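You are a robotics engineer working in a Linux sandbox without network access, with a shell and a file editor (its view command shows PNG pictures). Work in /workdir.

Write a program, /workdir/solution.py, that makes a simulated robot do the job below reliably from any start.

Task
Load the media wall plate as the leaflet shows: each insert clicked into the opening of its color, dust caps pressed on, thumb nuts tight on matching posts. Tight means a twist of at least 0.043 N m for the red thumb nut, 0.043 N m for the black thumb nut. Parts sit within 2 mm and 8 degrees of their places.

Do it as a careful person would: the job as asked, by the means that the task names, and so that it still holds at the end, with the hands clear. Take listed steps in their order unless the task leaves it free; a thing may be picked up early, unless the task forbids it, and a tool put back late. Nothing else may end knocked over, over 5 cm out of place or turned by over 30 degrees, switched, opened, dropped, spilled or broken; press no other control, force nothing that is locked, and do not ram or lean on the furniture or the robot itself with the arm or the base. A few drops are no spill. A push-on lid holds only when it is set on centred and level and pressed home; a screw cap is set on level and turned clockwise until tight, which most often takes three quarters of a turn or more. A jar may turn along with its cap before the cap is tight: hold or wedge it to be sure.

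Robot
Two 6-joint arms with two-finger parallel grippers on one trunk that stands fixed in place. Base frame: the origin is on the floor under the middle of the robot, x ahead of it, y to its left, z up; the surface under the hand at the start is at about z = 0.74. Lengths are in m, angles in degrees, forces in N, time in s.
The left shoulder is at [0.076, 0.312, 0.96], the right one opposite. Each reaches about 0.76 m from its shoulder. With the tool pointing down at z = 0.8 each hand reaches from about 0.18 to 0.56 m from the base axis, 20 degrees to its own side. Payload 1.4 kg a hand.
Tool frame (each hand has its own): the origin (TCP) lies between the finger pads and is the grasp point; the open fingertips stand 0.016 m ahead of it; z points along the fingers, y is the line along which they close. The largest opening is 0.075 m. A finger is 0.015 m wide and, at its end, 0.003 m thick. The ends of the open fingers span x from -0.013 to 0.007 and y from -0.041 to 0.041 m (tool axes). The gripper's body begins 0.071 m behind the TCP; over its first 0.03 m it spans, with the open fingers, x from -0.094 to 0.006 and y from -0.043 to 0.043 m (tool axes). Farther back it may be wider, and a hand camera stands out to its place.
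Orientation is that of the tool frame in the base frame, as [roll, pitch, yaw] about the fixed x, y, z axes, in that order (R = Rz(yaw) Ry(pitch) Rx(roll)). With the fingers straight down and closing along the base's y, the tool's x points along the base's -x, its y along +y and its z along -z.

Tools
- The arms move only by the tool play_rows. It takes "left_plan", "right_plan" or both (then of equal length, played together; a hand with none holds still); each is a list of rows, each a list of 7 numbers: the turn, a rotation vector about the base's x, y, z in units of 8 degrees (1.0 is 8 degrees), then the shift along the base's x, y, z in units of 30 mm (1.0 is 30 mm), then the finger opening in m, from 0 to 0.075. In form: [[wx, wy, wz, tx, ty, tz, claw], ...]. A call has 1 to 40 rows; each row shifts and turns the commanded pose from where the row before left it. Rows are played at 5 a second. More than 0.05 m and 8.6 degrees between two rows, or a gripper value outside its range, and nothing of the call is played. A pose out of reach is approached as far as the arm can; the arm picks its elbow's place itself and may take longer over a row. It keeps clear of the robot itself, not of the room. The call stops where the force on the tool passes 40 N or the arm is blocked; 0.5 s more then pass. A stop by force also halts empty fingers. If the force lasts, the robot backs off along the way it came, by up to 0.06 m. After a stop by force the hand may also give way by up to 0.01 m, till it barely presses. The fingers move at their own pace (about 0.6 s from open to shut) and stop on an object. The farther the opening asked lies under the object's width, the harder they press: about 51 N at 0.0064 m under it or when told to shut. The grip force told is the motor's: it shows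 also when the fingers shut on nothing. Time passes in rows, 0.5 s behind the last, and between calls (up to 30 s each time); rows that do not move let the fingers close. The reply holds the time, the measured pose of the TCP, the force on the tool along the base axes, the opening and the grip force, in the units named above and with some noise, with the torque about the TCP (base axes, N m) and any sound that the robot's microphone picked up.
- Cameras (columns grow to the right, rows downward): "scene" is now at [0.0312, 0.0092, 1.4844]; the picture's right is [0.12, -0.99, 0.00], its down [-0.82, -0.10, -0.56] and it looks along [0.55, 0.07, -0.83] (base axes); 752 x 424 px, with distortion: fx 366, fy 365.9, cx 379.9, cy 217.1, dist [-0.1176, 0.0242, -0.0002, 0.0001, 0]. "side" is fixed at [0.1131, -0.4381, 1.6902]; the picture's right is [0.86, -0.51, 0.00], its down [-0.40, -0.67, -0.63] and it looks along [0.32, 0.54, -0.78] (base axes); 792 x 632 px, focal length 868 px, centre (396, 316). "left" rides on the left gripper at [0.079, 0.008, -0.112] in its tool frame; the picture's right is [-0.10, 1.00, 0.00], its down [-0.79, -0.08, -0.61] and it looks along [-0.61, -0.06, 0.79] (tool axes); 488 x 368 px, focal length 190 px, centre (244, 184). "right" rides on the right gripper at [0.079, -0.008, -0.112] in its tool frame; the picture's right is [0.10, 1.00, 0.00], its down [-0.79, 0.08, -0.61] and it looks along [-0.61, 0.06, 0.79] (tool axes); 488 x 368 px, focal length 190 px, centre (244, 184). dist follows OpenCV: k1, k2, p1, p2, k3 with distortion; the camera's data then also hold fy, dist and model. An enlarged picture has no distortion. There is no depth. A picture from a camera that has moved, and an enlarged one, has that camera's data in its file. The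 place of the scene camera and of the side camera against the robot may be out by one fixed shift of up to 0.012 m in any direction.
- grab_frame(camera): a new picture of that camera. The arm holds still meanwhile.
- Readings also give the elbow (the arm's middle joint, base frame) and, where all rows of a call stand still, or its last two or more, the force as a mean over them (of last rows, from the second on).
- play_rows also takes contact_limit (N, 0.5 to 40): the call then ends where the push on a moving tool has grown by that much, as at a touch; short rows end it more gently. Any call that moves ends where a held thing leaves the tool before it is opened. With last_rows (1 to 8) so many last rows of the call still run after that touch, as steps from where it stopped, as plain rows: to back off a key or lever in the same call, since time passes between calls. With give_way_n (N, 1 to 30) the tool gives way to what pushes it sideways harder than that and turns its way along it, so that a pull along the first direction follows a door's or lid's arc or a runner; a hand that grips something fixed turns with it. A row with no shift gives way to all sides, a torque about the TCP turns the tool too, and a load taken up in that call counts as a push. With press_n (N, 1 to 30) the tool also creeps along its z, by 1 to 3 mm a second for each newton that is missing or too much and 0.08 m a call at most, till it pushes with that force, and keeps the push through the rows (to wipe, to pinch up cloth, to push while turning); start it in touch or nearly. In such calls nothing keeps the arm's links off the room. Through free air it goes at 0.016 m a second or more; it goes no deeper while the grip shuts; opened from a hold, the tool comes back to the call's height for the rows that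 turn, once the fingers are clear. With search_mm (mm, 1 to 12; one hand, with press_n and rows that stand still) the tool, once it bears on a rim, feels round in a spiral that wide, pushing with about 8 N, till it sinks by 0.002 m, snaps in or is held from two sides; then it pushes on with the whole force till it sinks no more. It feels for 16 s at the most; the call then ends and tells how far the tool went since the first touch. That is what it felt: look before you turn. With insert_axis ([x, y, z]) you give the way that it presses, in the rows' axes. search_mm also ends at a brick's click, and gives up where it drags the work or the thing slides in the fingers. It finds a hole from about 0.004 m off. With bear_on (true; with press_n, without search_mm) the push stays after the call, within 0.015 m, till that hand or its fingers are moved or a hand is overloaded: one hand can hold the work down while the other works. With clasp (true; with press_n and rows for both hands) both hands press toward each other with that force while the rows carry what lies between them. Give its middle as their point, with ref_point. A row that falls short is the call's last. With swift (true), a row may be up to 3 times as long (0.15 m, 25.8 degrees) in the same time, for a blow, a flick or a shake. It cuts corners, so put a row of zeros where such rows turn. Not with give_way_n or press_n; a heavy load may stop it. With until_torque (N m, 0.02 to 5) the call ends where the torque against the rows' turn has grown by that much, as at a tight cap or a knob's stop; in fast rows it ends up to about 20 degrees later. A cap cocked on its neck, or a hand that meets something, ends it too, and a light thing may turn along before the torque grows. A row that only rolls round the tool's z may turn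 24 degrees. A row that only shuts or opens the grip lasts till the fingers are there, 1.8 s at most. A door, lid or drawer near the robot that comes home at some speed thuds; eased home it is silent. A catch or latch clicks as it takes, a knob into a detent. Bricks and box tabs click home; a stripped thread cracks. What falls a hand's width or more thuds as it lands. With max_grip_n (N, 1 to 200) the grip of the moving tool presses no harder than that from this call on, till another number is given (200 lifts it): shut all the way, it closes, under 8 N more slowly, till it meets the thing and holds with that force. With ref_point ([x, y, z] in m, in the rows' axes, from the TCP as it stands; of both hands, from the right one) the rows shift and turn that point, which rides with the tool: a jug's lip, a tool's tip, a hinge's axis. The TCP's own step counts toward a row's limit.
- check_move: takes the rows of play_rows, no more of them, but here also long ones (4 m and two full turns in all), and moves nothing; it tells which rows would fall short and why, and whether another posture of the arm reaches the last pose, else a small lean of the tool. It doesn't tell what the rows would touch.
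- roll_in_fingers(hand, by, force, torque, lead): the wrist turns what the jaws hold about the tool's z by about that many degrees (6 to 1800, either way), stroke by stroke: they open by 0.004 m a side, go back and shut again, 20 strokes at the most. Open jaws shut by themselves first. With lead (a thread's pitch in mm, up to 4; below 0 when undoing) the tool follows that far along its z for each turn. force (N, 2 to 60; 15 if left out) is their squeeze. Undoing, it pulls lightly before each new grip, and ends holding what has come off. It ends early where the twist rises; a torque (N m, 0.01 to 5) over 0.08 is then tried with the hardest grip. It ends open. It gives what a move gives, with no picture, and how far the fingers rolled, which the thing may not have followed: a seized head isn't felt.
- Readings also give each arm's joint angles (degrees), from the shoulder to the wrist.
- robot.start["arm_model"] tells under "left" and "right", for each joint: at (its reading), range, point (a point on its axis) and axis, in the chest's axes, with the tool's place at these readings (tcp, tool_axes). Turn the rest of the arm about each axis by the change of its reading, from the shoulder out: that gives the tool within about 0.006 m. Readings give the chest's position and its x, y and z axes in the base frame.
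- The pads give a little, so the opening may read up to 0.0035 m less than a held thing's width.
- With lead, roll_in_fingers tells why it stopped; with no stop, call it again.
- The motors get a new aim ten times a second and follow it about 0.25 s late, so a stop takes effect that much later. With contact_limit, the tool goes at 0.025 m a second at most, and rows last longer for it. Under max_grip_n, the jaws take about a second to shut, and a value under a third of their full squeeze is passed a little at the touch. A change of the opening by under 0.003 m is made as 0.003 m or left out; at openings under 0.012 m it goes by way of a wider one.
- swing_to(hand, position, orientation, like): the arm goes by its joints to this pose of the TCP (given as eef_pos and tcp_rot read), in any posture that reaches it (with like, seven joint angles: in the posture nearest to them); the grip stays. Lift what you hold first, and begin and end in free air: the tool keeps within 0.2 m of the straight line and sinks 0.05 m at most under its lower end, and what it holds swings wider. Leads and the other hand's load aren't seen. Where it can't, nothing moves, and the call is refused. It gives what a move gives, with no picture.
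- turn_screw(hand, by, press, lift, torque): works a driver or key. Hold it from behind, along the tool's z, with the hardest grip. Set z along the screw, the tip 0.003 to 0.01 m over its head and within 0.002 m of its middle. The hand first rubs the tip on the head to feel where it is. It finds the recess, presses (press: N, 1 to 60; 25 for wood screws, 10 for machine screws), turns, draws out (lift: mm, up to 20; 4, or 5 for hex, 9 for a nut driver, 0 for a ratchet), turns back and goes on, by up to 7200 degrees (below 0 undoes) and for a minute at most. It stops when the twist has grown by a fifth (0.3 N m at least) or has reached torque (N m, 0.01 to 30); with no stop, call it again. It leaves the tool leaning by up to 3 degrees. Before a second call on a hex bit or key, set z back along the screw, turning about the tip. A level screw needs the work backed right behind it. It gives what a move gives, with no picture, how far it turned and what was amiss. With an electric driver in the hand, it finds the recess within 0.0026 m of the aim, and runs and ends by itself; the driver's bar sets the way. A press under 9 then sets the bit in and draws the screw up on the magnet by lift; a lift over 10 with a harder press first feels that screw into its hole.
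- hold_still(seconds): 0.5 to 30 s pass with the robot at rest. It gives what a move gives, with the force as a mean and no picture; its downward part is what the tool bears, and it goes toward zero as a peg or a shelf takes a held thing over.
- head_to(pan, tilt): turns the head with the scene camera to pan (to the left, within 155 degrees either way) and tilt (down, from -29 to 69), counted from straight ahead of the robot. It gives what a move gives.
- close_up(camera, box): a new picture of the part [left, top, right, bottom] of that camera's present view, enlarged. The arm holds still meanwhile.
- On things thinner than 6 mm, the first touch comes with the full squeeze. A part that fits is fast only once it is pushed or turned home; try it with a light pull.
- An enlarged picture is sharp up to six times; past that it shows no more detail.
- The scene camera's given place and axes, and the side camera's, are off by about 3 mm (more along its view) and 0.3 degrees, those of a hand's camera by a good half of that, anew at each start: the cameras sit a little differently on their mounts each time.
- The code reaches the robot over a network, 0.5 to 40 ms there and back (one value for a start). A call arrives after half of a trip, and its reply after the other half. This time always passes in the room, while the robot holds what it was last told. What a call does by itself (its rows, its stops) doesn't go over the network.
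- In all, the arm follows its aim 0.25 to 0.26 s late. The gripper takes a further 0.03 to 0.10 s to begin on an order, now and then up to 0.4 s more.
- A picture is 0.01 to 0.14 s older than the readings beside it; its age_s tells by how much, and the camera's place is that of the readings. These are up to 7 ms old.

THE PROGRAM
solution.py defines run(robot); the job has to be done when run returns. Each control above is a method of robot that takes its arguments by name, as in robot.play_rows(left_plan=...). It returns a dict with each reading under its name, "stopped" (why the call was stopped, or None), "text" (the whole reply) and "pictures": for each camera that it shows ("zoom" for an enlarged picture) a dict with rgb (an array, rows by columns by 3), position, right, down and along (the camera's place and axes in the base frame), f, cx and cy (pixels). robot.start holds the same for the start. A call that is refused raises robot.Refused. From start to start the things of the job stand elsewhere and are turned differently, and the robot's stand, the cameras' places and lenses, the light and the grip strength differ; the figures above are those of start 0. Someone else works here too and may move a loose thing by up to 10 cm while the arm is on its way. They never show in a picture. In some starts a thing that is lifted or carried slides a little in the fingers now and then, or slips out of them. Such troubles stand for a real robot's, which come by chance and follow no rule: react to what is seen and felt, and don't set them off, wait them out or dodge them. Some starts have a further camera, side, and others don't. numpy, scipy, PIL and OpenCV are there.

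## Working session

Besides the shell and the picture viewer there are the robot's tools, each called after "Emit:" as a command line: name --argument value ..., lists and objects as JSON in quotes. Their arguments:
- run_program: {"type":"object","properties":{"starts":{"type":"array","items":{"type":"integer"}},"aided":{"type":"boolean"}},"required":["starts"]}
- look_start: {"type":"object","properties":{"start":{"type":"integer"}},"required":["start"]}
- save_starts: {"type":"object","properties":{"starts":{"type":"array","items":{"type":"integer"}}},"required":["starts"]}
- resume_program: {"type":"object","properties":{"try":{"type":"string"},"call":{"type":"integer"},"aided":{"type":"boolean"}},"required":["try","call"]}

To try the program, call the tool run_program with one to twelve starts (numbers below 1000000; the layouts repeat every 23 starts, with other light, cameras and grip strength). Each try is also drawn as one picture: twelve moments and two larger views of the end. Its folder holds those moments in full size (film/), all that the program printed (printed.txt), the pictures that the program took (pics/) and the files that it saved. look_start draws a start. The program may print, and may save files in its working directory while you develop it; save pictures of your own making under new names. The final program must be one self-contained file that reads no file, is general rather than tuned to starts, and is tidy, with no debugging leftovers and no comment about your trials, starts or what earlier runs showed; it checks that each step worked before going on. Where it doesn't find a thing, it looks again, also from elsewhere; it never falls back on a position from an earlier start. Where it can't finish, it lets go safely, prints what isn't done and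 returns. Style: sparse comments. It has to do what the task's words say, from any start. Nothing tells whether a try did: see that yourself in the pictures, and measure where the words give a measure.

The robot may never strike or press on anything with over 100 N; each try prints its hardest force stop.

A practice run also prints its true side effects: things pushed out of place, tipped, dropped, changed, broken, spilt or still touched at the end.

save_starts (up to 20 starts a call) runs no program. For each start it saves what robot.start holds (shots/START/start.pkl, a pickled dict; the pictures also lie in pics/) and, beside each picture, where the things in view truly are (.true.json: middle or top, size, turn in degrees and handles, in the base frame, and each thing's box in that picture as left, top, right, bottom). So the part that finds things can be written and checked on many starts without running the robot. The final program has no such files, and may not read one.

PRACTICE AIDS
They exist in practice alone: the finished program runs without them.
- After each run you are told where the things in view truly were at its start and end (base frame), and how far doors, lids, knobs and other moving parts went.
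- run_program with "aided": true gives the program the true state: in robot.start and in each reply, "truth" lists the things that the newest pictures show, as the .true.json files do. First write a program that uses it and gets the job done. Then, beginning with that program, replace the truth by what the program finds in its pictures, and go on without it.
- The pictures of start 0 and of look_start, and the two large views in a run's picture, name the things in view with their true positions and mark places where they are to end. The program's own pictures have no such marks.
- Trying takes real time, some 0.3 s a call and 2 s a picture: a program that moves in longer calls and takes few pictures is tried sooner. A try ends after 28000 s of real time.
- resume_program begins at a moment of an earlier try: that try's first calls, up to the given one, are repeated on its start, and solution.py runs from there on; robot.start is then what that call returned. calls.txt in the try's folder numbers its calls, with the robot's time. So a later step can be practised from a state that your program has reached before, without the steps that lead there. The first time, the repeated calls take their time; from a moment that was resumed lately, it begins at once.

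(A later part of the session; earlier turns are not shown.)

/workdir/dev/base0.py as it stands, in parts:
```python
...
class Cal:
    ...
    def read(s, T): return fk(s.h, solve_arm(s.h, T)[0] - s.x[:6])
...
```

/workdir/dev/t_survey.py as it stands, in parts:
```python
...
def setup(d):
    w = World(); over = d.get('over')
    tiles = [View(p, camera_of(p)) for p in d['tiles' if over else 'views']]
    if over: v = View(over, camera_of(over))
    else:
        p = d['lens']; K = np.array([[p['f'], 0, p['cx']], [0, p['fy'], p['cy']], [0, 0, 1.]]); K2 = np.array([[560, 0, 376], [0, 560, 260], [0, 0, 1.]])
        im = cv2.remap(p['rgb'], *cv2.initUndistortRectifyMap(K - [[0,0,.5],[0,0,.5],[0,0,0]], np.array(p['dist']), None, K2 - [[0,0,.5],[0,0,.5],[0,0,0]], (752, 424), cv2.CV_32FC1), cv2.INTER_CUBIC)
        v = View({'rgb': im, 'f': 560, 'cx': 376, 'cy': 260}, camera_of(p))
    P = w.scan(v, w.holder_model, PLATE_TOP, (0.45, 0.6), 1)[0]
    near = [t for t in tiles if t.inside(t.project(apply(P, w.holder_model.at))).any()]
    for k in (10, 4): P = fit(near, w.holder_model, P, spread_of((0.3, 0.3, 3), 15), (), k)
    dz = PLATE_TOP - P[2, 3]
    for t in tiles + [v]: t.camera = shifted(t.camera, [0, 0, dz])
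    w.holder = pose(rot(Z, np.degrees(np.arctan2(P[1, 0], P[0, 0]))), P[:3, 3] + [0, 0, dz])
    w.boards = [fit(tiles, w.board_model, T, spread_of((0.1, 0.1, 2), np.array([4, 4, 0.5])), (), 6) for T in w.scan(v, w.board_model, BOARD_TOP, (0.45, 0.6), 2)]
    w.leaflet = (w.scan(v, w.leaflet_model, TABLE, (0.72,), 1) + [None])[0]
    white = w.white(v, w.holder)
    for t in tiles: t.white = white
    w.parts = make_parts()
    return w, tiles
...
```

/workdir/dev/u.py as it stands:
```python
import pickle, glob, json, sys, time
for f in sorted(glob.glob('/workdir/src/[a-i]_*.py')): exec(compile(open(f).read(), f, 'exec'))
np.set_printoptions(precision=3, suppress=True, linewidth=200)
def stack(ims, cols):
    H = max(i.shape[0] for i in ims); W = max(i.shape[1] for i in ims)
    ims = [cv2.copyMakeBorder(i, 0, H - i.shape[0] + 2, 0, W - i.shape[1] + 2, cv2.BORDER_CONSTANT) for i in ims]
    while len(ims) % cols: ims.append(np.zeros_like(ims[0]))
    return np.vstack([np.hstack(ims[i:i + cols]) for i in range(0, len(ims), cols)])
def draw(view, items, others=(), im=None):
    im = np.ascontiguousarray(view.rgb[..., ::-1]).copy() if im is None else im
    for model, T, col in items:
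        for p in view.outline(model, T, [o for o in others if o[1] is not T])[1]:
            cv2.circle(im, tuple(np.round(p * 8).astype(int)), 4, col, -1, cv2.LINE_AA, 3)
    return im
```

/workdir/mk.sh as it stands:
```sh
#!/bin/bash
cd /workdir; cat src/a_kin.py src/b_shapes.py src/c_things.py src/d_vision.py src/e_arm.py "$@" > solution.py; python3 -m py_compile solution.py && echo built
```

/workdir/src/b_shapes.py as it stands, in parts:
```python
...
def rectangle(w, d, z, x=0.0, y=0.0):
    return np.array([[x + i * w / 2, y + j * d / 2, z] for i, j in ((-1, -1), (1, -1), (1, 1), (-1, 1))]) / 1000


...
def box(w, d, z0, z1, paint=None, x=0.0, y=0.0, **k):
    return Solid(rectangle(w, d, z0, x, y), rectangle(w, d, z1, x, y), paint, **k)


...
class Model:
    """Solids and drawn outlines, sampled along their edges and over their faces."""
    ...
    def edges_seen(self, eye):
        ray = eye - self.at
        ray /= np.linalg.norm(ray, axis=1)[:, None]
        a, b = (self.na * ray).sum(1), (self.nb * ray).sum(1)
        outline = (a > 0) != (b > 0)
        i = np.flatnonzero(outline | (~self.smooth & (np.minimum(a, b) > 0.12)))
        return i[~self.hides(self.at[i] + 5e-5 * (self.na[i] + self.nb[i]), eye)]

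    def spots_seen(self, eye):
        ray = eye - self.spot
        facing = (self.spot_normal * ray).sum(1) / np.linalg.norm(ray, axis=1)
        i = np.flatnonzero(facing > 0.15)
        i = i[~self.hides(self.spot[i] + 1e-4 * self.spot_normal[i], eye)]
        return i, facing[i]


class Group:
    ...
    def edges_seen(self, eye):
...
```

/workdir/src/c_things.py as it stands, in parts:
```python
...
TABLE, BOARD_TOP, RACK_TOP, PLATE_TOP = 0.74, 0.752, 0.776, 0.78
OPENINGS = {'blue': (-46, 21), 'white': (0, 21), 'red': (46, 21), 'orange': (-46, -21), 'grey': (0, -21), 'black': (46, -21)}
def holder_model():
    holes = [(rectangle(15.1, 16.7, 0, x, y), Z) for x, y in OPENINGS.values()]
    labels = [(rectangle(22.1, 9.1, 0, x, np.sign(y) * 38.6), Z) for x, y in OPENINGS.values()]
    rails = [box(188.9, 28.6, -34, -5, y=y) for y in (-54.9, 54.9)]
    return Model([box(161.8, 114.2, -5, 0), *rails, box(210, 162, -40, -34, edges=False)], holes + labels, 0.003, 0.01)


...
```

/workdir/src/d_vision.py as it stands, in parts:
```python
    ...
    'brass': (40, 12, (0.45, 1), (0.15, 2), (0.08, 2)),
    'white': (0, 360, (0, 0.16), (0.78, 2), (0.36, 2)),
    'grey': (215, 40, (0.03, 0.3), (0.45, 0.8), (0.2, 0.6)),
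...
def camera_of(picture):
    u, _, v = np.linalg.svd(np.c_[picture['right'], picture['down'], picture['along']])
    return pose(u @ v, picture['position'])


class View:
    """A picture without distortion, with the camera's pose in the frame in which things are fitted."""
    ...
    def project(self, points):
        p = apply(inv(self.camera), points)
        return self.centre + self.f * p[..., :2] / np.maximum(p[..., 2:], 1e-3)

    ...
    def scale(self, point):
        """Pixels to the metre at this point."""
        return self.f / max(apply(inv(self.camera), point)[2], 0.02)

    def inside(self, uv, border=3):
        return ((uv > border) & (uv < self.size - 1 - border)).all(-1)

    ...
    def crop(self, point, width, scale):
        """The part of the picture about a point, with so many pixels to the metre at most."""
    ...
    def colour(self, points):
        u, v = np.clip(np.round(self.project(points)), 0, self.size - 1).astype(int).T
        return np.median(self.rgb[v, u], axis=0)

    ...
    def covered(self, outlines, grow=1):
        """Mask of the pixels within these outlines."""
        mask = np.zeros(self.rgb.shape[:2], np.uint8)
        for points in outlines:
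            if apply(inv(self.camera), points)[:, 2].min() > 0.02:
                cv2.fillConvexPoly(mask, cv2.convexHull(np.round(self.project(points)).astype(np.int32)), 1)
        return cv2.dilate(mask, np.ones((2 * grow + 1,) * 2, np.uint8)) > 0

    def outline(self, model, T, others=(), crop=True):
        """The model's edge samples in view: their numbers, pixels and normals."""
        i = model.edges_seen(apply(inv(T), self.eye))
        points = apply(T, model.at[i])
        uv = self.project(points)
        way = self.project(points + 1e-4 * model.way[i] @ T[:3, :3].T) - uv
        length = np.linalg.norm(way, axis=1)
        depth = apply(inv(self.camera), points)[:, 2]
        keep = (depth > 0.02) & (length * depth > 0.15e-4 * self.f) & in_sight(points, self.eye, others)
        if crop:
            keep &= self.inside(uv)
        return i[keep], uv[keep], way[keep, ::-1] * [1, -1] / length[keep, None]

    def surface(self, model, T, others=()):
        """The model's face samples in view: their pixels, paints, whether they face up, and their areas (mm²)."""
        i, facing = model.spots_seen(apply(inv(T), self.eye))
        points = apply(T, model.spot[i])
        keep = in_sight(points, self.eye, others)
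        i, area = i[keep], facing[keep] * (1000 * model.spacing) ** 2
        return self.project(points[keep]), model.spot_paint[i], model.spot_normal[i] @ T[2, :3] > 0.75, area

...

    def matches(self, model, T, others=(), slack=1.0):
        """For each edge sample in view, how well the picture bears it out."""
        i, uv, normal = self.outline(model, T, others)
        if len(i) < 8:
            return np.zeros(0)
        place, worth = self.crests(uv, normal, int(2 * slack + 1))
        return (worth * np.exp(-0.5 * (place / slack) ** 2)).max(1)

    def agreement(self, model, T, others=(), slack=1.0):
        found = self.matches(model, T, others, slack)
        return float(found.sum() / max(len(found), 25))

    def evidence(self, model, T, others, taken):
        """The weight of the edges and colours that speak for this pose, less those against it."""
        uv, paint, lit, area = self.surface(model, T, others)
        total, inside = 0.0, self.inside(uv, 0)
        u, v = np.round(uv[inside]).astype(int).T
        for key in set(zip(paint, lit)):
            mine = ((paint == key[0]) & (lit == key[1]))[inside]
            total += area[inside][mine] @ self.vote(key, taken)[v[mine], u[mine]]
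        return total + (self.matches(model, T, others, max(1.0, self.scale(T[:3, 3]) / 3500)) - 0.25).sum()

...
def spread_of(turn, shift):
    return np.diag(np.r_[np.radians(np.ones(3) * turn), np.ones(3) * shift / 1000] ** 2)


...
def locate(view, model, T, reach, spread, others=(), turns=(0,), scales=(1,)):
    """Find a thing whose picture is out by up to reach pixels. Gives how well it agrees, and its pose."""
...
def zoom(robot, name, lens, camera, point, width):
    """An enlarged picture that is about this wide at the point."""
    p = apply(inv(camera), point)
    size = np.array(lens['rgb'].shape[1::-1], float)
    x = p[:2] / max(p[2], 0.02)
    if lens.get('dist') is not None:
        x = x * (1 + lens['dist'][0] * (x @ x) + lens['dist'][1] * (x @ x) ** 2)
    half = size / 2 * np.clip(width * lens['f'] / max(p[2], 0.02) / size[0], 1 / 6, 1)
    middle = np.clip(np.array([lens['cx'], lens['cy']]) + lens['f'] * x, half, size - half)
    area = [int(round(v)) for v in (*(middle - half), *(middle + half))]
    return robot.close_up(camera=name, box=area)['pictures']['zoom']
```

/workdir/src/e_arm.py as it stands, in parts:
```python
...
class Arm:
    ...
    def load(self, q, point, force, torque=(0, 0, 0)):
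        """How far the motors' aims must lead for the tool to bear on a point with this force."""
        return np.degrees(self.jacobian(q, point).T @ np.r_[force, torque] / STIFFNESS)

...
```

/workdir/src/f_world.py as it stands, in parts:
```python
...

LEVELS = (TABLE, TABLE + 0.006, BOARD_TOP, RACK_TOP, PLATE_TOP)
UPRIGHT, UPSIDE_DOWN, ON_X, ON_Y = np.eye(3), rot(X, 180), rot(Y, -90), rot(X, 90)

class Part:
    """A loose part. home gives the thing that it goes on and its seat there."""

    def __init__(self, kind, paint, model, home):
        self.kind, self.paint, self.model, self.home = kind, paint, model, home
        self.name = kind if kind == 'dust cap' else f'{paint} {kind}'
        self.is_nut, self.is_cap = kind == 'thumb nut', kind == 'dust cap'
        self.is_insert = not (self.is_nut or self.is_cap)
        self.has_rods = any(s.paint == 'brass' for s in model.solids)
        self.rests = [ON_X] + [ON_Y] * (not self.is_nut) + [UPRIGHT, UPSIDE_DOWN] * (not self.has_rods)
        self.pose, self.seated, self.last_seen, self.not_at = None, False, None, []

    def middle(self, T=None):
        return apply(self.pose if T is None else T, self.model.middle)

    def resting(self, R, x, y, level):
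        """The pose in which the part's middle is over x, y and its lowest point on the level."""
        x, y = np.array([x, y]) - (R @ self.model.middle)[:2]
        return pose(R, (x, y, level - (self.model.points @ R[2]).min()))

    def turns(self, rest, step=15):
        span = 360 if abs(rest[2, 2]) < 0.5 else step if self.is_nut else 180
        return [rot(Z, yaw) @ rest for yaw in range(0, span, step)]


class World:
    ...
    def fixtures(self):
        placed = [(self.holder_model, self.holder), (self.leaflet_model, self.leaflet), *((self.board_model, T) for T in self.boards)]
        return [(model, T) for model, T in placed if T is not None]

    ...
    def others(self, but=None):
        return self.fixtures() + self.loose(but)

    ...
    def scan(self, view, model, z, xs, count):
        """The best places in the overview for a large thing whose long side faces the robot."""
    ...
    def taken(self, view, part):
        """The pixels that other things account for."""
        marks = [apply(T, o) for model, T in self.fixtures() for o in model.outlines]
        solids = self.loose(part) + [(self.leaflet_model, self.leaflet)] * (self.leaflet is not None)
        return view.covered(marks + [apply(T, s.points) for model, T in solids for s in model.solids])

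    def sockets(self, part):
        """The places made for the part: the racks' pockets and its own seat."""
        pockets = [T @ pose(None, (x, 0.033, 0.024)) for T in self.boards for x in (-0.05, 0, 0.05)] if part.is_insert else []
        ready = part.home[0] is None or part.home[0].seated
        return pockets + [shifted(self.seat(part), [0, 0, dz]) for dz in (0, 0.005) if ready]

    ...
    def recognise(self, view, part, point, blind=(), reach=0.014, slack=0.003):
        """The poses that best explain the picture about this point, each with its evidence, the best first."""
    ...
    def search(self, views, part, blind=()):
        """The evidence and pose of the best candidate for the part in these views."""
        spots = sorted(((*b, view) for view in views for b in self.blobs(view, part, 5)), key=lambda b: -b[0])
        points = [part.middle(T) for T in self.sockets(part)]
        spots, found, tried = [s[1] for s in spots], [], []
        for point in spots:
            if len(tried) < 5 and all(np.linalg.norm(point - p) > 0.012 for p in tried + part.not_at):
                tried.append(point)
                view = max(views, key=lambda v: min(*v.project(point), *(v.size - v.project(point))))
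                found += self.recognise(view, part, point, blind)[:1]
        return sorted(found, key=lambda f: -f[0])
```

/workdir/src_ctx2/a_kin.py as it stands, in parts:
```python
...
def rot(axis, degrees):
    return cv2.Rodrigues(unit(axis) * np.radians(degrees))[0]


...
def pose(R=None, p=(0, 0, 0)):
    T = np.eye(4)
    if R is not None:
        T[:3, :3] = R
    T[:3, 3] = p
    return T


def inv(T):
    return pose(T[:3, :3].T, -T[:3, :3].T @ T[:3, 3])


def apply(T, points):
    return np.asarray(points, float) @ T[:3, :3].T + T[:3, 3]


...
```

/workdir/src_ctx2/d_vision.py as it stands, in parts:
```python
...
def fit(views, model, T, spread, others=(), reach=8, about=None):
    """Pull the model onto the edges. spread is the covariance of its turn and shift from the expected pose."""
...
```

View /tmp/a.png

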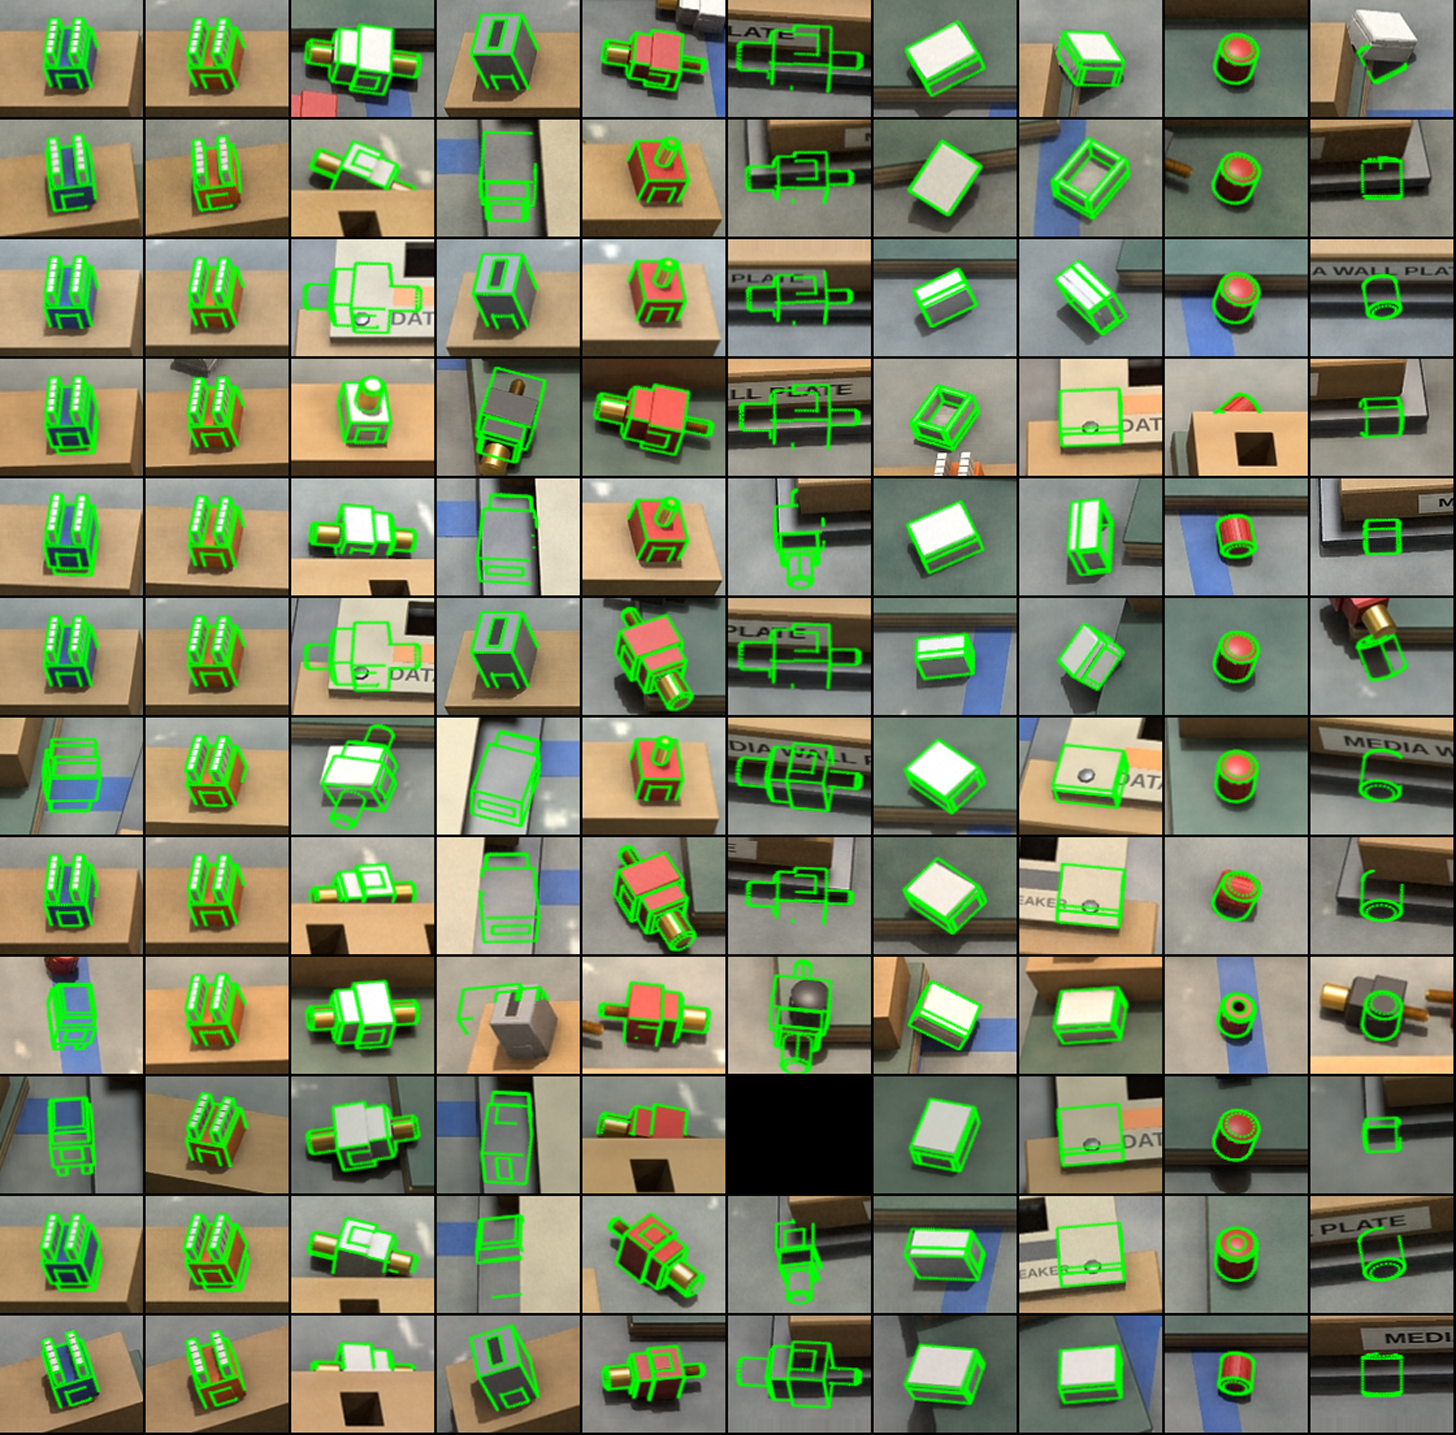

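```bash
cd /workdir && cat > /tmp/t6.py <<'E'
__name__='x'
exec(open('/workdir/dev/t_survey.py').read())
for f in sorted(glob.glob('runs/017_start*/data.pkl')):
    d = pickle.load(open(f, 'rb')); w, tiles = setup(d)
    shift = w.holder[:3, 3] - [*[t for t in d['truth'] if 'holder' in t['name']][0]['centre'][:2], .78]
    tb=[t for t in d['truth'] if 'board' in t['name']]
    print(f[14:16], 'dz %.1f'%(1000*(tiles[0].eye[2]-d['tiles'][0]['position'][2])), (shift*1000).round(), '%.2f'%tiles[1].agreement(w.holder_model,w.holder), [min(((B[:2,3]-shift[:2]-t['centre'][:2])*1000 for t in tb),key=np.linalg.norm).round(1) for B in w.boards])
E
python3 /tmp/t6.py
```

```text
Traceback (most recent call last):
  File "/tmp/t6.py", line 7, in <module>
    print(f[14:16], 'dz %.1f'%(1000*(tiles[0].eye[2]-d['tiles'][0]['position'][2])), (shift*1000).round(), '%.2f'%tiles[1].agreement(w.holder_model,w.holder), [min(((B[:2,3]-shift[:2]-t['centre'][:2])*1000 for t in tb),key=np.linalg.norm).round(1) for B in w.boards])
                                                                                                                                                                ~~~^^^^^^^^^^^^^^^^^^^^^^^^^^^^^^^^^^^^^^^^^^^^^^^^^^^^^^^^^^^^^^^^^^^^^^^^^^^
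ValueError: min() iterable argument is empty
```

```bash
cd /workdir && sed -i "s/tb=\[t for t in d\['truth'\] if 'board' in t\['name'\]\]/tb=[t for t in d['truth']+sum([h[3] for h in d['hand']],[]) if 'board' in t['name']]/" /tmp/t6.py && python3 /tmp/t6.py
```

```text
1/ dz -4.1 [-0. 12.  0.] 0.72 [array([ 2.3, -0.6]), array([ 1.1, -1.2])]
14 dz -10.8 [-6. 11.  0.] 0.31 [array([1.8, 1.1]), array([-0.6, -4.3])]
15 dz 3.1 [  3. -15.   0.] 0.72 [array([1.2, 0. ]), array([ 1.9, -0.5])]
16 dz 2.4 [-2. 11.  0.] 0.72 [array([-2.9,  0.8]), array([1.1, 0.3])]
17 dz -1.5 [-15.  -5.   0.] 0.64 [array([-0.2,  0.3]), array([ 2.2, -0.4])]
18 dz -6.1 [2. 3. 0.] 0.76 [array([ 1. , -0.1]), array([ 1.1, -0.2])]
19 dz -1.6 [2. 6. 0.] 0.74 [array([0.3, 0.3]), array([2.2, 0.8])]
2/ dz -15.3 [-4. -4.  0.] 0.34 [array([1.3, 1.2]), array([ 0.3, -4.9])]
23 dz -14.3 [-5. -1.  0.] 0.29 [array([1.7, 4.2]), array([ 0.4, -1.5])]
28 dz 4.0 [-5. -9.  0.] 0.70 [array([ 0.8, -0.3]), array([1.1, 0.3])]
32 dz -27.7 [-11. -11.   0.] 0.16 [array([-0.7, 17.1]), array([  23.2, -205.7])]
35 dz 7.1 [-10.  -5.   0.] 0.46 [array([ 4.9, -1.5]), array([ 3.3, -0.2])]
```

```bash
cd /workdir && cat > /tmp/t7.py <<'E'
exec(open('/workdir/dev/u.py').read())
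ims=[]
for s in (32,23):
    d = pickle.load(open(f'runs/017_start{s}/data.pkl', 'rb')); w=World(); v=View(d['over'],camera_of(d['over'])); t=View(d['tiles'][1],camera_of(d['tiles'][1]))
    P = w.scan(v, w.holder_model, PLATE_TOP, (0.45, 0.6), 1)[0]; print(v.agreement(w.holder_model,P), t.agreement(w.holder_model,P),P[:3,3])
    sc,P2=locate(t,w.holder_model,P,20,spread_of((0.3,0.3,3),15),scales=(0.98,1,1.02)); print(sc,P2[:3,3],t.eye,v.eye)
    ims.append(draw(t,[(w.holder_model,P,(0,0,255)),(w.holder_model,P2,(0,255,0))]))
cv2.imwrite('/tmp/a.png',stack(ims,2))
E
python3 /tmp/t7.py
```

```text
0.7075719216898967 0.6232312735100314 [0.556 0.134 0.78 ]
0.7318762978204485 [0.557 0.134 0.779] [0.033 0.    1.486] [0.033 0.    1.486]
0.730022799522674 0.5829726338709389 [0.557 0.065 0.78 ]
0.7179175485952053 [0.557 0.065 0.781] [0.033 0.    1.486] [0.033 0.    1.486]
```

```bash
cd /workdir && cat >> /tmp/t7.py <<'E'
    tiles=[View(p,camera_of(p)) for p in d['tiles']]
    print([ (len(t.matches(w.holder_model,P2)), round(t.agreement(w.holder_model,P2),2)) for t in tiles])
    for k in (10,6,4): print(k,[fit(ts,w.holder_model,P,spread_of((0.3,0.3,3),15),(),k)[:3,3] for ts in (tiles,tiles[1:2])])
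E
sed -i '/^cv2.imwrite/d' /tmp/t7.py; python3 /tmp/t7.py
```

```text
0.7075719216898967 0.6232312735100314 [0.556 0.134 0.78 ]
0.7318762978204485 [0.557 0.134 0.779] [0.033 0.    1.486] [0.033 0.    1.486]
[(337, 0.71), (713, 0.73), (0, 0.0), (39, 0.35), (55, 0.12), (0, 0.0)]
10 [array([0.541, 0.126, 0.802]), array([0.557, 0.134, 0.779])]
6 [array([0.541, 0.126, 0.802]), array([0.557, 0.134, 0.779])]
4 [array([0.541, 0.126, 0.801]), array([0.557, 0.134, 0.779])]
0.730022799522674 0.5829726338709389 [0.557 0.065 0.78 ]
0.7179175485952053 [0.557 0.065 0.781] [0.033 0.    1.486] [0.033 0.    1.486]
[(108, 0.65), (757, 0.72), (0, 0.0), (0, 0.0), (58, 0.15), (0, 0.0)]
10 [array([0.544, 0.061, 0.795]), array([0.557, 0.065, 0.781])]
6 [array([0.543, 0.061, 0.797]), array([0.557, 0.065, 0.781])]
4 [array([0.556, 0.065, 0.781]), array([0.557, 0.065, 0.781])]
```

```bash
cd /workdir && cat >> /tmp/t7.py <<'E'
    ims[-1]=np.vstack([draw(tiles[1],[(w.holder_model,P2,(0,255,0))])[-130:],draw(tiles[4],[(w.holder_model,P2,(0,255,0))])[:100]])
    print([(round(p['f']),p['cx'],p['cy'],p['along'].round(2)) for p in d['tiles']][1::3])
cv2.imwrite('/tmp/a.png',stack(ims,2))
E
python3 /tmp/t7.py | tail -1
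```

```text
[(1699, 433.3, 257.4, array([ 0.57,  0.  , -0.82])), (1428, 429.8, -72.4, array([ 0.57,  0.  , -0.82]))]
```

View /tmp/a.png

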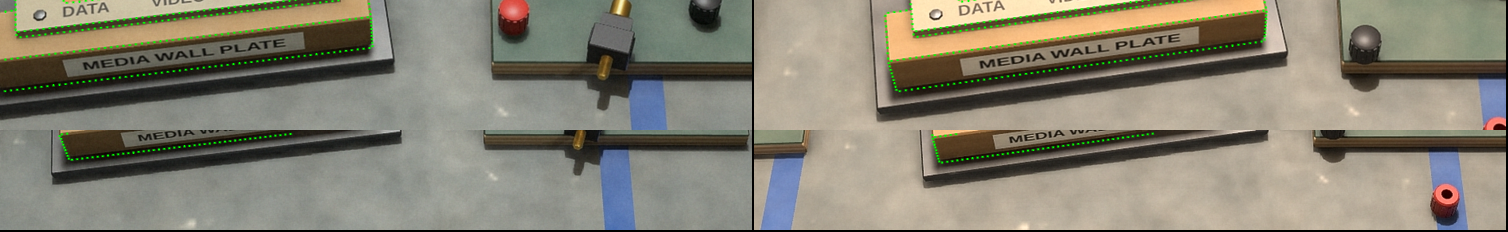

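```bash
cd /workdir && cat > dev/dims2.py <<'E'
def tune(build, d, obs, spread, steps=(1.0, 0.4, 0.15), keys=None, others=lambda o: ()):
    """obs: list of [view, T]; coordinate search on summed edge agreement"""
    def score(d):
        m = build(**d); return sum(o[0].matches(m, o[1], others(o), 1.3).mean() for o in obs) / len(obs)
    for step in steps:
        m = build(**d)
        for o in obs: o[1] = fit([o[0]], m, o[1], spread, others(o), 4)
        best = score(d)
        for k in keys or d:
            for delta in (step, -step, 2 * step, -2 * step, 3 * step, -3 * step):
                e = dict(d); e[k] += delta; s = score(e)
                if s > best: best, d = s, e
        print(round(best, 3), {k: round(v, 2) for k, v in d.items()}, flush=True)
    return d
E
cat > /tmp/t8.py <<'E'
exec(open('/workdir/dev/u.py').read()); exec(open('/workdir/dev/dims2.py').read())
H=holder_model(); obs=[]
for f in sorted(glob.glob('runs/017_start*/data.pkl'))[:6]:
    d=pickle.load(open(f,'rb')); t=[t for t in d['truth'] if 'holder' in t['name']][0]; P0=pose(rot(Z,t['yaw']),(*t['centre'][:2],.78))
    for pic in (d['tiles'][1],d['hand'][0][1],d['hand'][3][1]):
        v=View(pic,camera_of(pic)); sc,P=locate(v,H,P0,100,spread_of(3,20),turns=(-4,0,4),scales=(.9,.95,1,1.05,1.1))
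        if sc>.55: obs.append([v,P])
def build(bz=-32,bw=210,bd=160,rw=188.9,rd=28.6,ry=54.9,rz=-5,b0=-40):
    holes = [(rectangle(15.1, 16.7, 0, x, y), Z) for x, y in OPENINGS.values()]
    labels = [(rectangle(22.1, 9.1, 0, x, np.sign(y) * 38.6), Z) for x, y in OPENINGS.values()]
    rails = [box(rw, rd, bz, rz, y=y) for y in (-ry, ry)]
    return Model([box(161.8, 114.2, rz, 0), *rails, box(bw, bd, b0, bz)], holes + labels, 0.003, 0.05)
d=tune(build,dict(bz=-32,bw=210,bd=160,rw=188.9,rd=28.6,ry=54.9,rz=-5,b0=-40),obs,spread_of(1,3))
cv2.imwrite('/tmp/a.png',stack([draw(o[0],[(build(**d),o[1],(0,255,0))]) for o in obs[:3]],3))
E
python3 /tmp/t8.py
```

```text
0.736 {'bz': -31.0, 'bw': 210, 'bd': 159.0, 'rw': 188.9, 'rd': 28.6, 'ry': 54.9, 'rz': -5, 'b0': -37.0}
0.761 {'bz': -30.6, 'bw': 210, 'bd': 159.0, 'rw': 189.3, 'rd': 28.6, 'ry': 54.9, 'rz': -5, 'b0': -37.4}
0.764 {'bz': -30.6, 'bw': 210.15, 'bd': 159.0, 'rw': 189.45, 'rd': 28.6, 'ry': 54.9, 'rz': -5.15, 'b0': -37.55}
```

View /tmp/a.png

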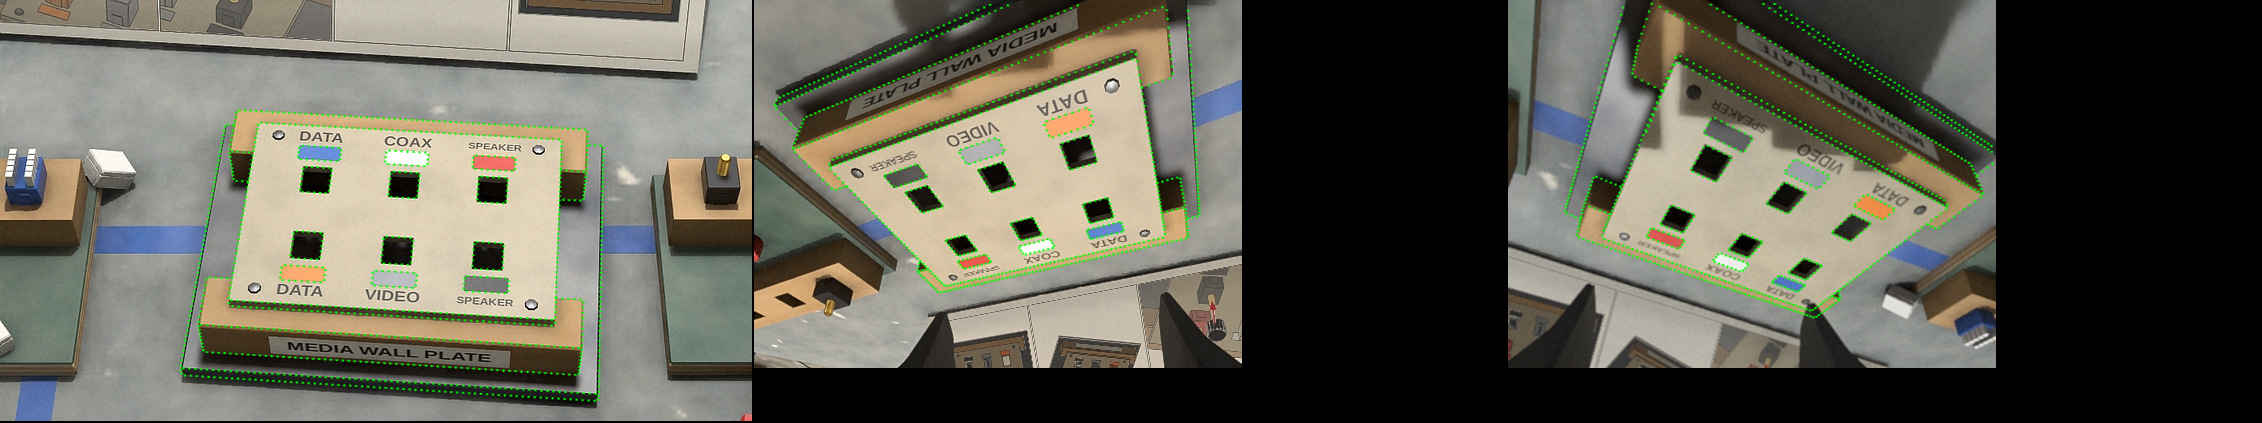

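```bash
cd /workdir && python3 - <<'E'
s=open('src/c_things.py').read()
s=s.replace("box(188.9, 28.6, -34, -5, y=y)","box(189.4, 28.6, -30.7, -5, y=y)").replace("box(210, 162, -40, -34, edges=False)","box(210, 159, -37.5, -30.7)")
open('src/c_things.py','w').write(s)
s=open('src/d_vision.py').read()
s=s.replace("'white': (0, 360, (0, 0.16), (0.78, 2), (0.36, 2))","'white': (0, 360, (0, 0.07), (0.78, 2), (0.36, 2))")
s=s.replace('''    def matches(self, model, T, others=(), slack=1.0):
        """For each edge sample in view, how well the picture bears it out."""
        i, uv, normal = self.outline(model, T, others)
''','''    def matches(self, model, T, others=(), slack=1.0, taken=None):
        """For each edge sample in view, how well the picture bears it out."""
        i, uv, normal = self.outline(model, T, others)
''')
s=s.replace('''        return (worth * np.exp(-0.5 * (place / slack) ** 2)).max(1)
''','''        found = (worth * np.exp(-0.5 * (place / slack) ** 2)).max(1)
        return found if taken is None else np.where(taken[tuple(np.round(uv[:, ::-1]).astype(int).T)], np.minimum(found, 0.25), found)
''')
s=s.replace("max(1.0, self.scale(T[:3, 3]) / 3500)) - 0.25)","max(1.0, self.scale(T[:3, 3]) / 3500), taken) - 0.25)")
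open('src/d_vision.py','w').write(s)
s=open('src/f_world.py').read()
s=s.replace("TABLE + 0.006, BOARD_TOP","TABLE + 0.009, BOARD_TOP")
s=s.replace('''        return view.covered(marks + [apply(T, s.points) for model, T in solids for s in model.solids])
''','''        mask = view.covered(marks + [apply(T, s.points) for model, T in solids for s in model.solids])
        lines = [apply(T, [a, b]) for model, T in self.fixtures() for a, b in model.lines_seen(apply(inv(T), view.eye))]
        if part.paint in ('black', 'grey'):
            plate, *rest = (apply(self.holder, s.points) for s in self.holder_model.solids)
            mask |= view.covered(rest) & ~view.covered([plate])
        return mask | view.covered(lines)
''')
s=s.replace('''        points = [part.middle(T) for T in self.sockets(part)]
        spots, found, tried = [s[1] for s in spots], [], []
        for point in spots:
            if len(tried) < 5 and all(np.linalg.norm(point - p) > 0.012 for p in tried + part.not_at):
                tried.append(point)
                view = max(views, key=lambda v: min(*v.project(point), *(v.size - v.project(point))))
                found += self.recognise(view, part, point, blind)[:1]
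''','''        others, found, tried = self.others(part) + list(blind), [], []
        for T in self.sockets(part):
            view = best_view(views, part.middle(T)).crop(part.middle(T), 0.07, 4500)
            T = fit([view], part.model, T, spread_of(2, 1.2), others, 4)
            found.append((view.evidence(part.model, T, others, self.taken(view, part)), T))
        for _, point, _ in spots:
            if len(tried) < 5 and max(f[0] for f in found + [(0,)]) < 70 and all(np.linalg.norm(point - p) > 0.012 for p in tried + part.not_at):
                tried.append(point)
                found += self.recognise(best_view(views, point), part, point, blind)[:1]
''')
s=s.replace('''class Part:''','''def best_view(views, point):
    return max(views, key=lambda v: min(*v.project(point), *(v.size - v.project(point))))


class Part:''')
open('src/f_world.py','w').write(s)
s=open('src/b_shapes.py').read()
s=s.replace('''    def spots_seen(self, eye):''','''    def lines_seen(self, eye):
        i = self.edges_seen(eye)
        return zip(self.at[i] - 0.6 * self.step * self.way[i], self.at[i] + 0.6 * self.step * self.way[i])

    def spots_seen(self, eye):''')
open('src/b_shapes.py','w').write(s)
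s=open('src/f_world.py').read()
s=s.replace('''        lines = [apply(T, [a, b]) for model, T in self.fixtures() for a, b in model.lines_seen(apply(inv(T), view.eye))]
''','').replace("return mask | view.covered(lines)","return mask | view.traced(self.fixtures())")
open('src/f_world.py','w').write(s)
s=open('src/b_shapes.py').read()
a=s.index('    def lines_seen'); b=s.index('    def spots_seen'); s=s[:a]+s[b:]
open('src/b_shapes.py','w').write(s)
s=open('src/d_vision.py').read()
s=s.replace('''    def outline(self, model''','''    def traced(self, placed):
        """Mask of the pixels on the edges of these models."""
        mask = np.zeros(self.rgb.shape[:2], np.uint8)
        for model, T in placed:
            _, uv, normal = self.outline(model, T)
            along = normal[:, ::-1] * [1, -1] * 0.6 * model.step * self.scale(T[:3, 3])
            cv2.polylines(mask, np.round(np.stack([uv - along, uv + along], 1)).astype(np.int32), False, 1, 2)
        return mask > 0

    def outline(self, model''')
open('src/d_vision.py','w').write(s)
s=open('dev/t_survey.py').read()
s=s.replace("near = [t for t in tiles if t.inside(t.project(apply(P, w.holder_model.at))).any()]","near = [t for t in tiles if t.inside(t.project(apply(P, w.holder_model.at))).mean() > (0.3 if over else 0.15)]")
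open('dev/t_survey.py','w').write(s)
E
export OMP_NUM_THREADS=1 OPENBLAS_NUM_THREADS=1; (timeout 500 python3 dev/t_survey.py '016_start*' /tmp/b.png > /tmp/b.txt 2>&1 &) ; timeout 500 python3 dev/t_survey.py '017_start*' /tmp/a.png; sleep 25; cat /tmp/b.txt
```

```text
1/ 28s [0.7  0.06] 51/50[1,1] 63/62[1,1] 98/-66[1,-0] 24/22[1,1] 159/-50[1,-0] 35/35[2,1] 138/69[1,1] 69/1[2,2] 107/0[1,1] 103/-9[1,1]
14 26s [0.71 0.01] 59/59[1,1] 57/56[2,1] 66/5[1,-0] 12/11[2,1] 48/48[2,0] **-17/-35[485,-88] 126/0[1,-0] 112/0[2,2] 106/0[1,0] 106/0[1,1]
15 24s [ 0.7  -0.02] 42/36[1,1] 48/47[2,1] 102/-10[0,0] **14/6[402,2] 39/39[1,1] **-29/-46[128,0] 125/0[1,1] 80/0[1,0] 59/9[0,0] 90/5[0,1]
16 24s [0.7  0.06] 52/52[1,1] 62/60[1,1] 14/13[1,1] **66/19[452,90] 143/-74[1,0] **-16/-31[428,-0] 112/0[2,-0] 103/0[1,-0] 32/0[2,-0] **81/0[1,179]
17 20s [ 0.68 -0.04] 56/56[2,0] 58/58[3,0] 112/14[1,0] **8/7[3,0] 56/55[1,1] 169/-45[1,0] **110/0[3,-1] 156/0[2,1] 88/0[2,1] **21/-32[526,1]
18 23s [0.7 0.1] 51/50[1,1] 57/56[1,1] 19/18[1,1] 20/19[1,1] 179/-65[0,0] 146/-43[0,-0] 122/0[0,1] 110/0[1,-2] 115/0[0,1] **-2/-12[153,127]
19 22s [0.71 0.16] 46/7[3,1] 67/67[2,1] 22/17[1,1] **48/47[3,1] 40/40[1,1] **-36/-49[83,-21] 145/0[1,1] 123/-59[1,1] 96/0[0,0] 94/-22[1,1]
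2/ 22s [0.7  0.02] 42/-0[1,1] 58/58[1,1] 96/-68[1,-0] 11/9[1,1] 170/-20[1,0] **-43/-60[491,-90] 114/39[1,0] 39/0[1,-0] **48/0[3,-89] **13/2[53,132]
23 27s [0.7  0.15] 29/-4[1,1] 47/47[1,1] **-2/-6[523,-0] 14/12[1,1] 143/-66[2,-0] 152/-39[1,-0] 48/11[1,-4] **11/8[289,54] 104/0[1,-1] 82/0[1,1]
28 19s [0.71 0.06] 47/17[1,0] 66/64[2,0] 118/-68[1,-1] 19/18[2,0] 78/-55[1,-0] 174/-47[1,-0] 119/0[1,0] 76/0[1,0] 100/0[1,1] **7/-18[88,135]
32 21s [0.72 0.25] 50/18[2,1] 67/67[2,1] 67/11[1,-0] 24/23[2,0] 152/-39[1,0] **-33/-44[31,-0] 107/0[1,1] 160/0[1,1] 115/0[0,0] **95/0[1,180]
35 24s [0.69 0.14] 52/51[1,1] 55/54[1,1] 65/-1[1,0] **23/21[470,90] 146/-49[1,-1] **-51/-51[339,-0] 129/0[2,0] **57/56[4,90] 82/0[1,1] 47/-7[1,1]
0/ 19s [0.69 0.16] 63/63[1,0] 77/-82[2,0] 120/-71[1,-1] 8/7[2,0] 162/-68[0,-0] 180/-46[1,-0] 86/0[1,-1] 112/0[1,1] 101/0[0,-1] **83/3[0,179]
10 28s [0.7 0.1] 54/53[0,0] 64/64[1,1] 144/-63[0,-0] -65/-67[0,0] 180/-64[0,0] 154/-21[1,-0] 112/0[1,-0] 92/0[1,1] 81/0[1,1] **-11/-12[110,90]
11 24s [0.7  0.08] 56/54[1,1] 63/63[1,1] 107/-62[0,0] 2/1[1,1] 150/-55[1,-0] **3/-33[61,0] 133/0[1,1] 118/0[1,0] 86/0[0,1] **12/-9[94,-90]
12 24s [0.7  0.14] 58/57[0,0] 54/54[1,1] **70/-13[16,-0] 3/1[0,0] 161/-39[1,0] 190/-26[0,0] 124/0[0,0] 117/0[1,0] 84/0[1,1] **50/3[16,0]
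13 20s [0.7  0.02] 64/64[1,1] 74/-67[1,0] 29/29[1,1] 12/11[1,0] 71/-63[1,1] 160/-21[1,-0] 124/0[1,0] **72/28[7,-1] 104/0[1,1] 89/-9[0,-0]
3/ 16s [0.7  0.08] 75/16[1,1] 79/-75[1,1] 171/-64[1,-0] -3/-5[1,1] 182/-57[1,0] **-41/-60[496,-90] 108/0[1,-0] 110/0[1,-1] 112/0[1,1] 80/3[0,-1]
4/ 21s [ 0.71 -0.08] 47/47[0,1] 73/-65[0,0] 151/-59[1,0] 8/7[0,0] 202/-57[1,-0] **-17/-40[469,0] 136/0[1,1] **43/-17[4,90] 90/0[1,1] **-18/-23[114,91]
5/ 23s [0.71 0.06] 46/46[1,0] 65/65[1,0] 128/-69[1,-1] -11/-11[1,0] 93/-58[0,-0] 193/-46[0,-0] 78/0[0,1] 126/0[0,0] 105/0[0,0] **3/-3[88,135]
6/ 22s [0.68 0.13] 69/68[0,1] 74/-81[0,1] 178/-69[0,-0] 13/13[0,0] 195/-47[0,0] **-45/-52[536,-89] 129/0[0,1] 139/0[0,0] 96/0[0,1] **-4/-17[51,50]
7/ 19s [0.7  0.16] 68/68[1,0] 79/-66[1,0] 128/-55[2,0] 10/8[1,0] 72/-69[1,1] 84/-41[2,-0] 85/0[1,2] 140/0[1,0] **108/0[1,179] **-18/-25[159,90]
8/ 22s [0.71 0.14] 53/52[1,0] 69/68[1,0] 91/-57[1,1] 10/10[1,0] 175/-20[1,-0] 63/62[1,1] 90/0[0,0] 114/0[1,0] 106/0[1,-0] **14/-6[10,0]
9/ 21s [0.72 0.25] 63/63[1,0] 73/-83[1,0] 78/-48[1,-0] 18/17[1,0] 183/-41[1,0] **4/-41[120,0] 103/0[0,1] 159/0[1,1] 116/0[1,1] **6/4[108,90]
```

```bash
cd /workdir && cat > /tmp/t9.py <<'E'
__name__='x'
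exec(open('/workdir/dev/t_survey.py').read())
acc={}
for f in sorted(glob.glob('runs/01[67]_start*/data.pkl')):
    d = pickle.load(open(f, 'rb')); w, tiles = setup(d)
    _,_,_,poses,shift=pickle.load(open(f.replace('data','found'),'rb'))
    for p,T in zip(w.parts,poses):
        if T is None: continue
        if not any(t['name']==p.name and np.linalg.norm(p.middle(T)-shift-t['centre'])<.003 for t in d['truth']): continue
        v=best_view(tiles,p.middle(T)); uv,paint,lit,area=v.surface(p.model,T,w.fixtures()); ok=v.inside(uv)
        hsv=cv2.cvtColor(cv2.GaussianBlur(v.rgb/v.white,(0,0),1).astype(np.float32),cv2.COLOR_RGB2HSV)
        for k in set(zip(paint,lit)):
            m=ok&(paint==k[0])&(lit==k[1]); u,vv=np.round(uv[m]).astype(int).T
            acc.setdefault((str(k[0]),p.kind[:5] if k[0] in('white','black') else '',bool(k[1])),[]).append(hsv[vv,u])
    for nm,pts in (('table',[(.4,y,.74) for y in np.arange(-.3,.3,.013)]),('board',[apply(B,(x,y,0)) for B in w.boards for x in np.arange(-.07,.07,.02) for y in(-.05,-.02,0.005)]),('rackfront',[apply(B,(x,.013,z)) for B in w.boards for x in np.arange(-.07,.07,.02) for z in(.006,.018)])):
        for q in pts:
            v=best_view(tiles,np.array(q)); acc.setdefault((nm,'',True),[]).append(cv2.cvtColor(np.float32(v.colour([q])/v.white)[None,None],cv2.COLOR_RGB2HSV)[0])
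for k in sorted(acc):
    a=np.vstack(acc[k]); 
    if k[0]=='red': a[:,0]=(a[:,0]+180)%360-180
    q=np.percentile(a,[5,20,50,80,95],axis=0); print('%-26s'%str(k),'H',q[:,0].round().astype(int),'S',q[:,1].round(2),'V',q[:,2].round(2))
E
python3 /tmp/t9.py
```

```text
('black', 'speak', False)  H [ 29  34  55  90 145] S [0.05 0.1  0.19 0.35 0.51] V [0.05 0.06 0.09 0.14 0.33]
('black', 'speak', True)   H [  6 137 215 249 354] S [0.01 0.01 0.03 0.05 0.08] V [0.32 0.33 0.35 0.4  0.44]
('black', 'thumb', False)  H [ 44  80 128 159 225] S [0.03 0.06 0.14 0.21 0.39] V [0.06 0.08 0.11 0.15 0.25]
('black', 'thumb', True)   H [105 181 217 252 341] S [0.01 0.01 0.03 0.05 0.08] V [0.23 0.26 0.31 0.4  0.52]
('blue', '', False)        H [220 221 225 236 277] S [0.12 0.25 0.45 0.57 0.61] V [0.19 0.24 0.33 0.43 0.54]
('blue', '', True)         H [220 220 221 222 224] S [0.2  0.38 0.49 0.55 0.58] V [0.43 0.5  0.57 0.64 0.69]
('board', '', True)        H [ 69 120 137 146 156] S [0.06 0.12 0.14 0.16 0.19] V [0.29 0.37 0.44 0.51 0.58]
('brass', '', False)       H [29 37 40 43 52] S [0.23 0.45 0.62 0.71 0.78] V [0.19 0.27 0.38 0.53 0.68]
('brass', '', True)        H [34 38 42 49 64] S [0.1  0.27 0.5  0.65 0.76] V [0.37 0.49 0.69 0.87 0.99]
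('grey', '', False)        H [22 29 33 52 98] S [0.02 0.05 0.11 0.18 0.26] V [0.19 0.23 0.32 0.4  0.45]
('grey', '', True)         H [ 25 106 206 214 290] S [0.01 0.02 0.05 0.08 0.09] V [0.27 0.46 0.6  0.69 0.72]
('orange', '', False)      H [22 23 23 24 25] S [0.66 0.73 0.79 0.86 0.88] V [0.32 0.39 0.5  0.61 0.71]
('orange', '', True)       H [20 21 22 23 24] S [0.32 0.55 0.65 0.7  0.73] V [0.56 0.64 0.72 0.79 0.84]
('rackfront', '', True)    H [31 34 36 38 40] S [0.49 0.51 0.54 0.56 0.59] V [0.18 0.2  0.23 0.26 0.28]
('red', '', False)         H [-5  4  6 10 17] S [0.44 0.59 0.68 0.75 0.8 ] V [0.16 0.2  0.26 0.43 0.61]
('red', '', True)          H [1 2 3 4 5] S [0.48 0.52 0.61 0.65 0.71] V [0.71 0.78 0.84 0.91 0.95]
('table', '', True)        H [ 41  78 131 159 219] S [0.02 0.03 0.04 0.05 0.47] V [0.49 0.52 0.57 0.62 0.66]
('white', 'coax ', False)  H [33 36 45 56 73] S [0.04 0.09 0.14 0.21 0.3 ] V [0.18 0.24 0.3  0.51 0.74]
('white', 'coax ', True)   H [ 40  52 144 238 329] S [0.01 0.01 0.02 0.05 0.07] V [0.84 0.87 0.91 1.   1.05]
('white', 'data ', False)  H [ 20  23  34 221 235] S [0.02 0.06 0.15 0.28 0.44] V [0.37 0.43 0.53 0.62 0.68]
('white', 'data ', True)   H [ 18  35 130 219 298] S [0.01 0.02 0.03 0.07 0.15] V [0.69 0.76 0.84 0.91 0.98]
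('white', 'dust ', False)  H [ 36  49  64  89 212] S [0.02 0.04 0.07 0.1  0.16] V [0.24 0.3  0.38 0.48 0.63]
('white', 'dust ', True)   H [ 27  48  63 127 215] S [0.01 0.02 0.03 0.04 0.1 ] V [0.75 0.83 0.86 0.97 1.  ]
```

```bash
cd /workdir && cat > /tmp/t10.py <<'E'
exec(open('/workdir/dev/u.py').read())
ims=[]
for f in sorted(glob.glob('runs/008_start*/log.pkl')):
    L=pickle.load(open(f,'rb'))
    for i,e in enumerate(L):
        if len(e)>4 and isinstance(e[4],dict) and 'thing' in e[4]:
            t=e[4]['thing']; n=t['name'] if isinstance(t,dict) else t
            if 'nut' in n or 'cap' in n:
                pic=[x for x in e if isinstance(x,dict) and 'pictures' in x][0]['pictures']['zoom']
                im=pic['rgb'][::-1,::-1,::-1]; im=(255*(im/255.)**.7).astype(np.uint8); ims.append(np.ascontiguousarray(im[64:304,124:364])); cv2.putText(ims[-1],f'{f[14:16]} {i}',(2,12),0,.4,(0,255,255))
print(len(ims)); cv2.imwrite('/tmp/a.png',stack(ims[:32],8))
E
python3 /tmp/t10.py; ls runs/013_start24 | head -30
```

```text
34
calls.txt
film
film.png
out.txt
pics
printed.txt
solution.py
steps.pkl
v001_pre.png
v002_held.png
v003_scene.png
v004_near.png
v005_hover.png
v006_pre.png
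v007_held.png
v008_scene.png
v009_near.png
v010_hover.png
v011_nut_on.png
v012_turned.png
v013_turned.png
v014_turned.png
v015_turned.png
v016_turned.png
v017_turned.png
v018_turned.png
v019_turned.png
v020_turned.png
v021_turned.png
v022_turned.png
```

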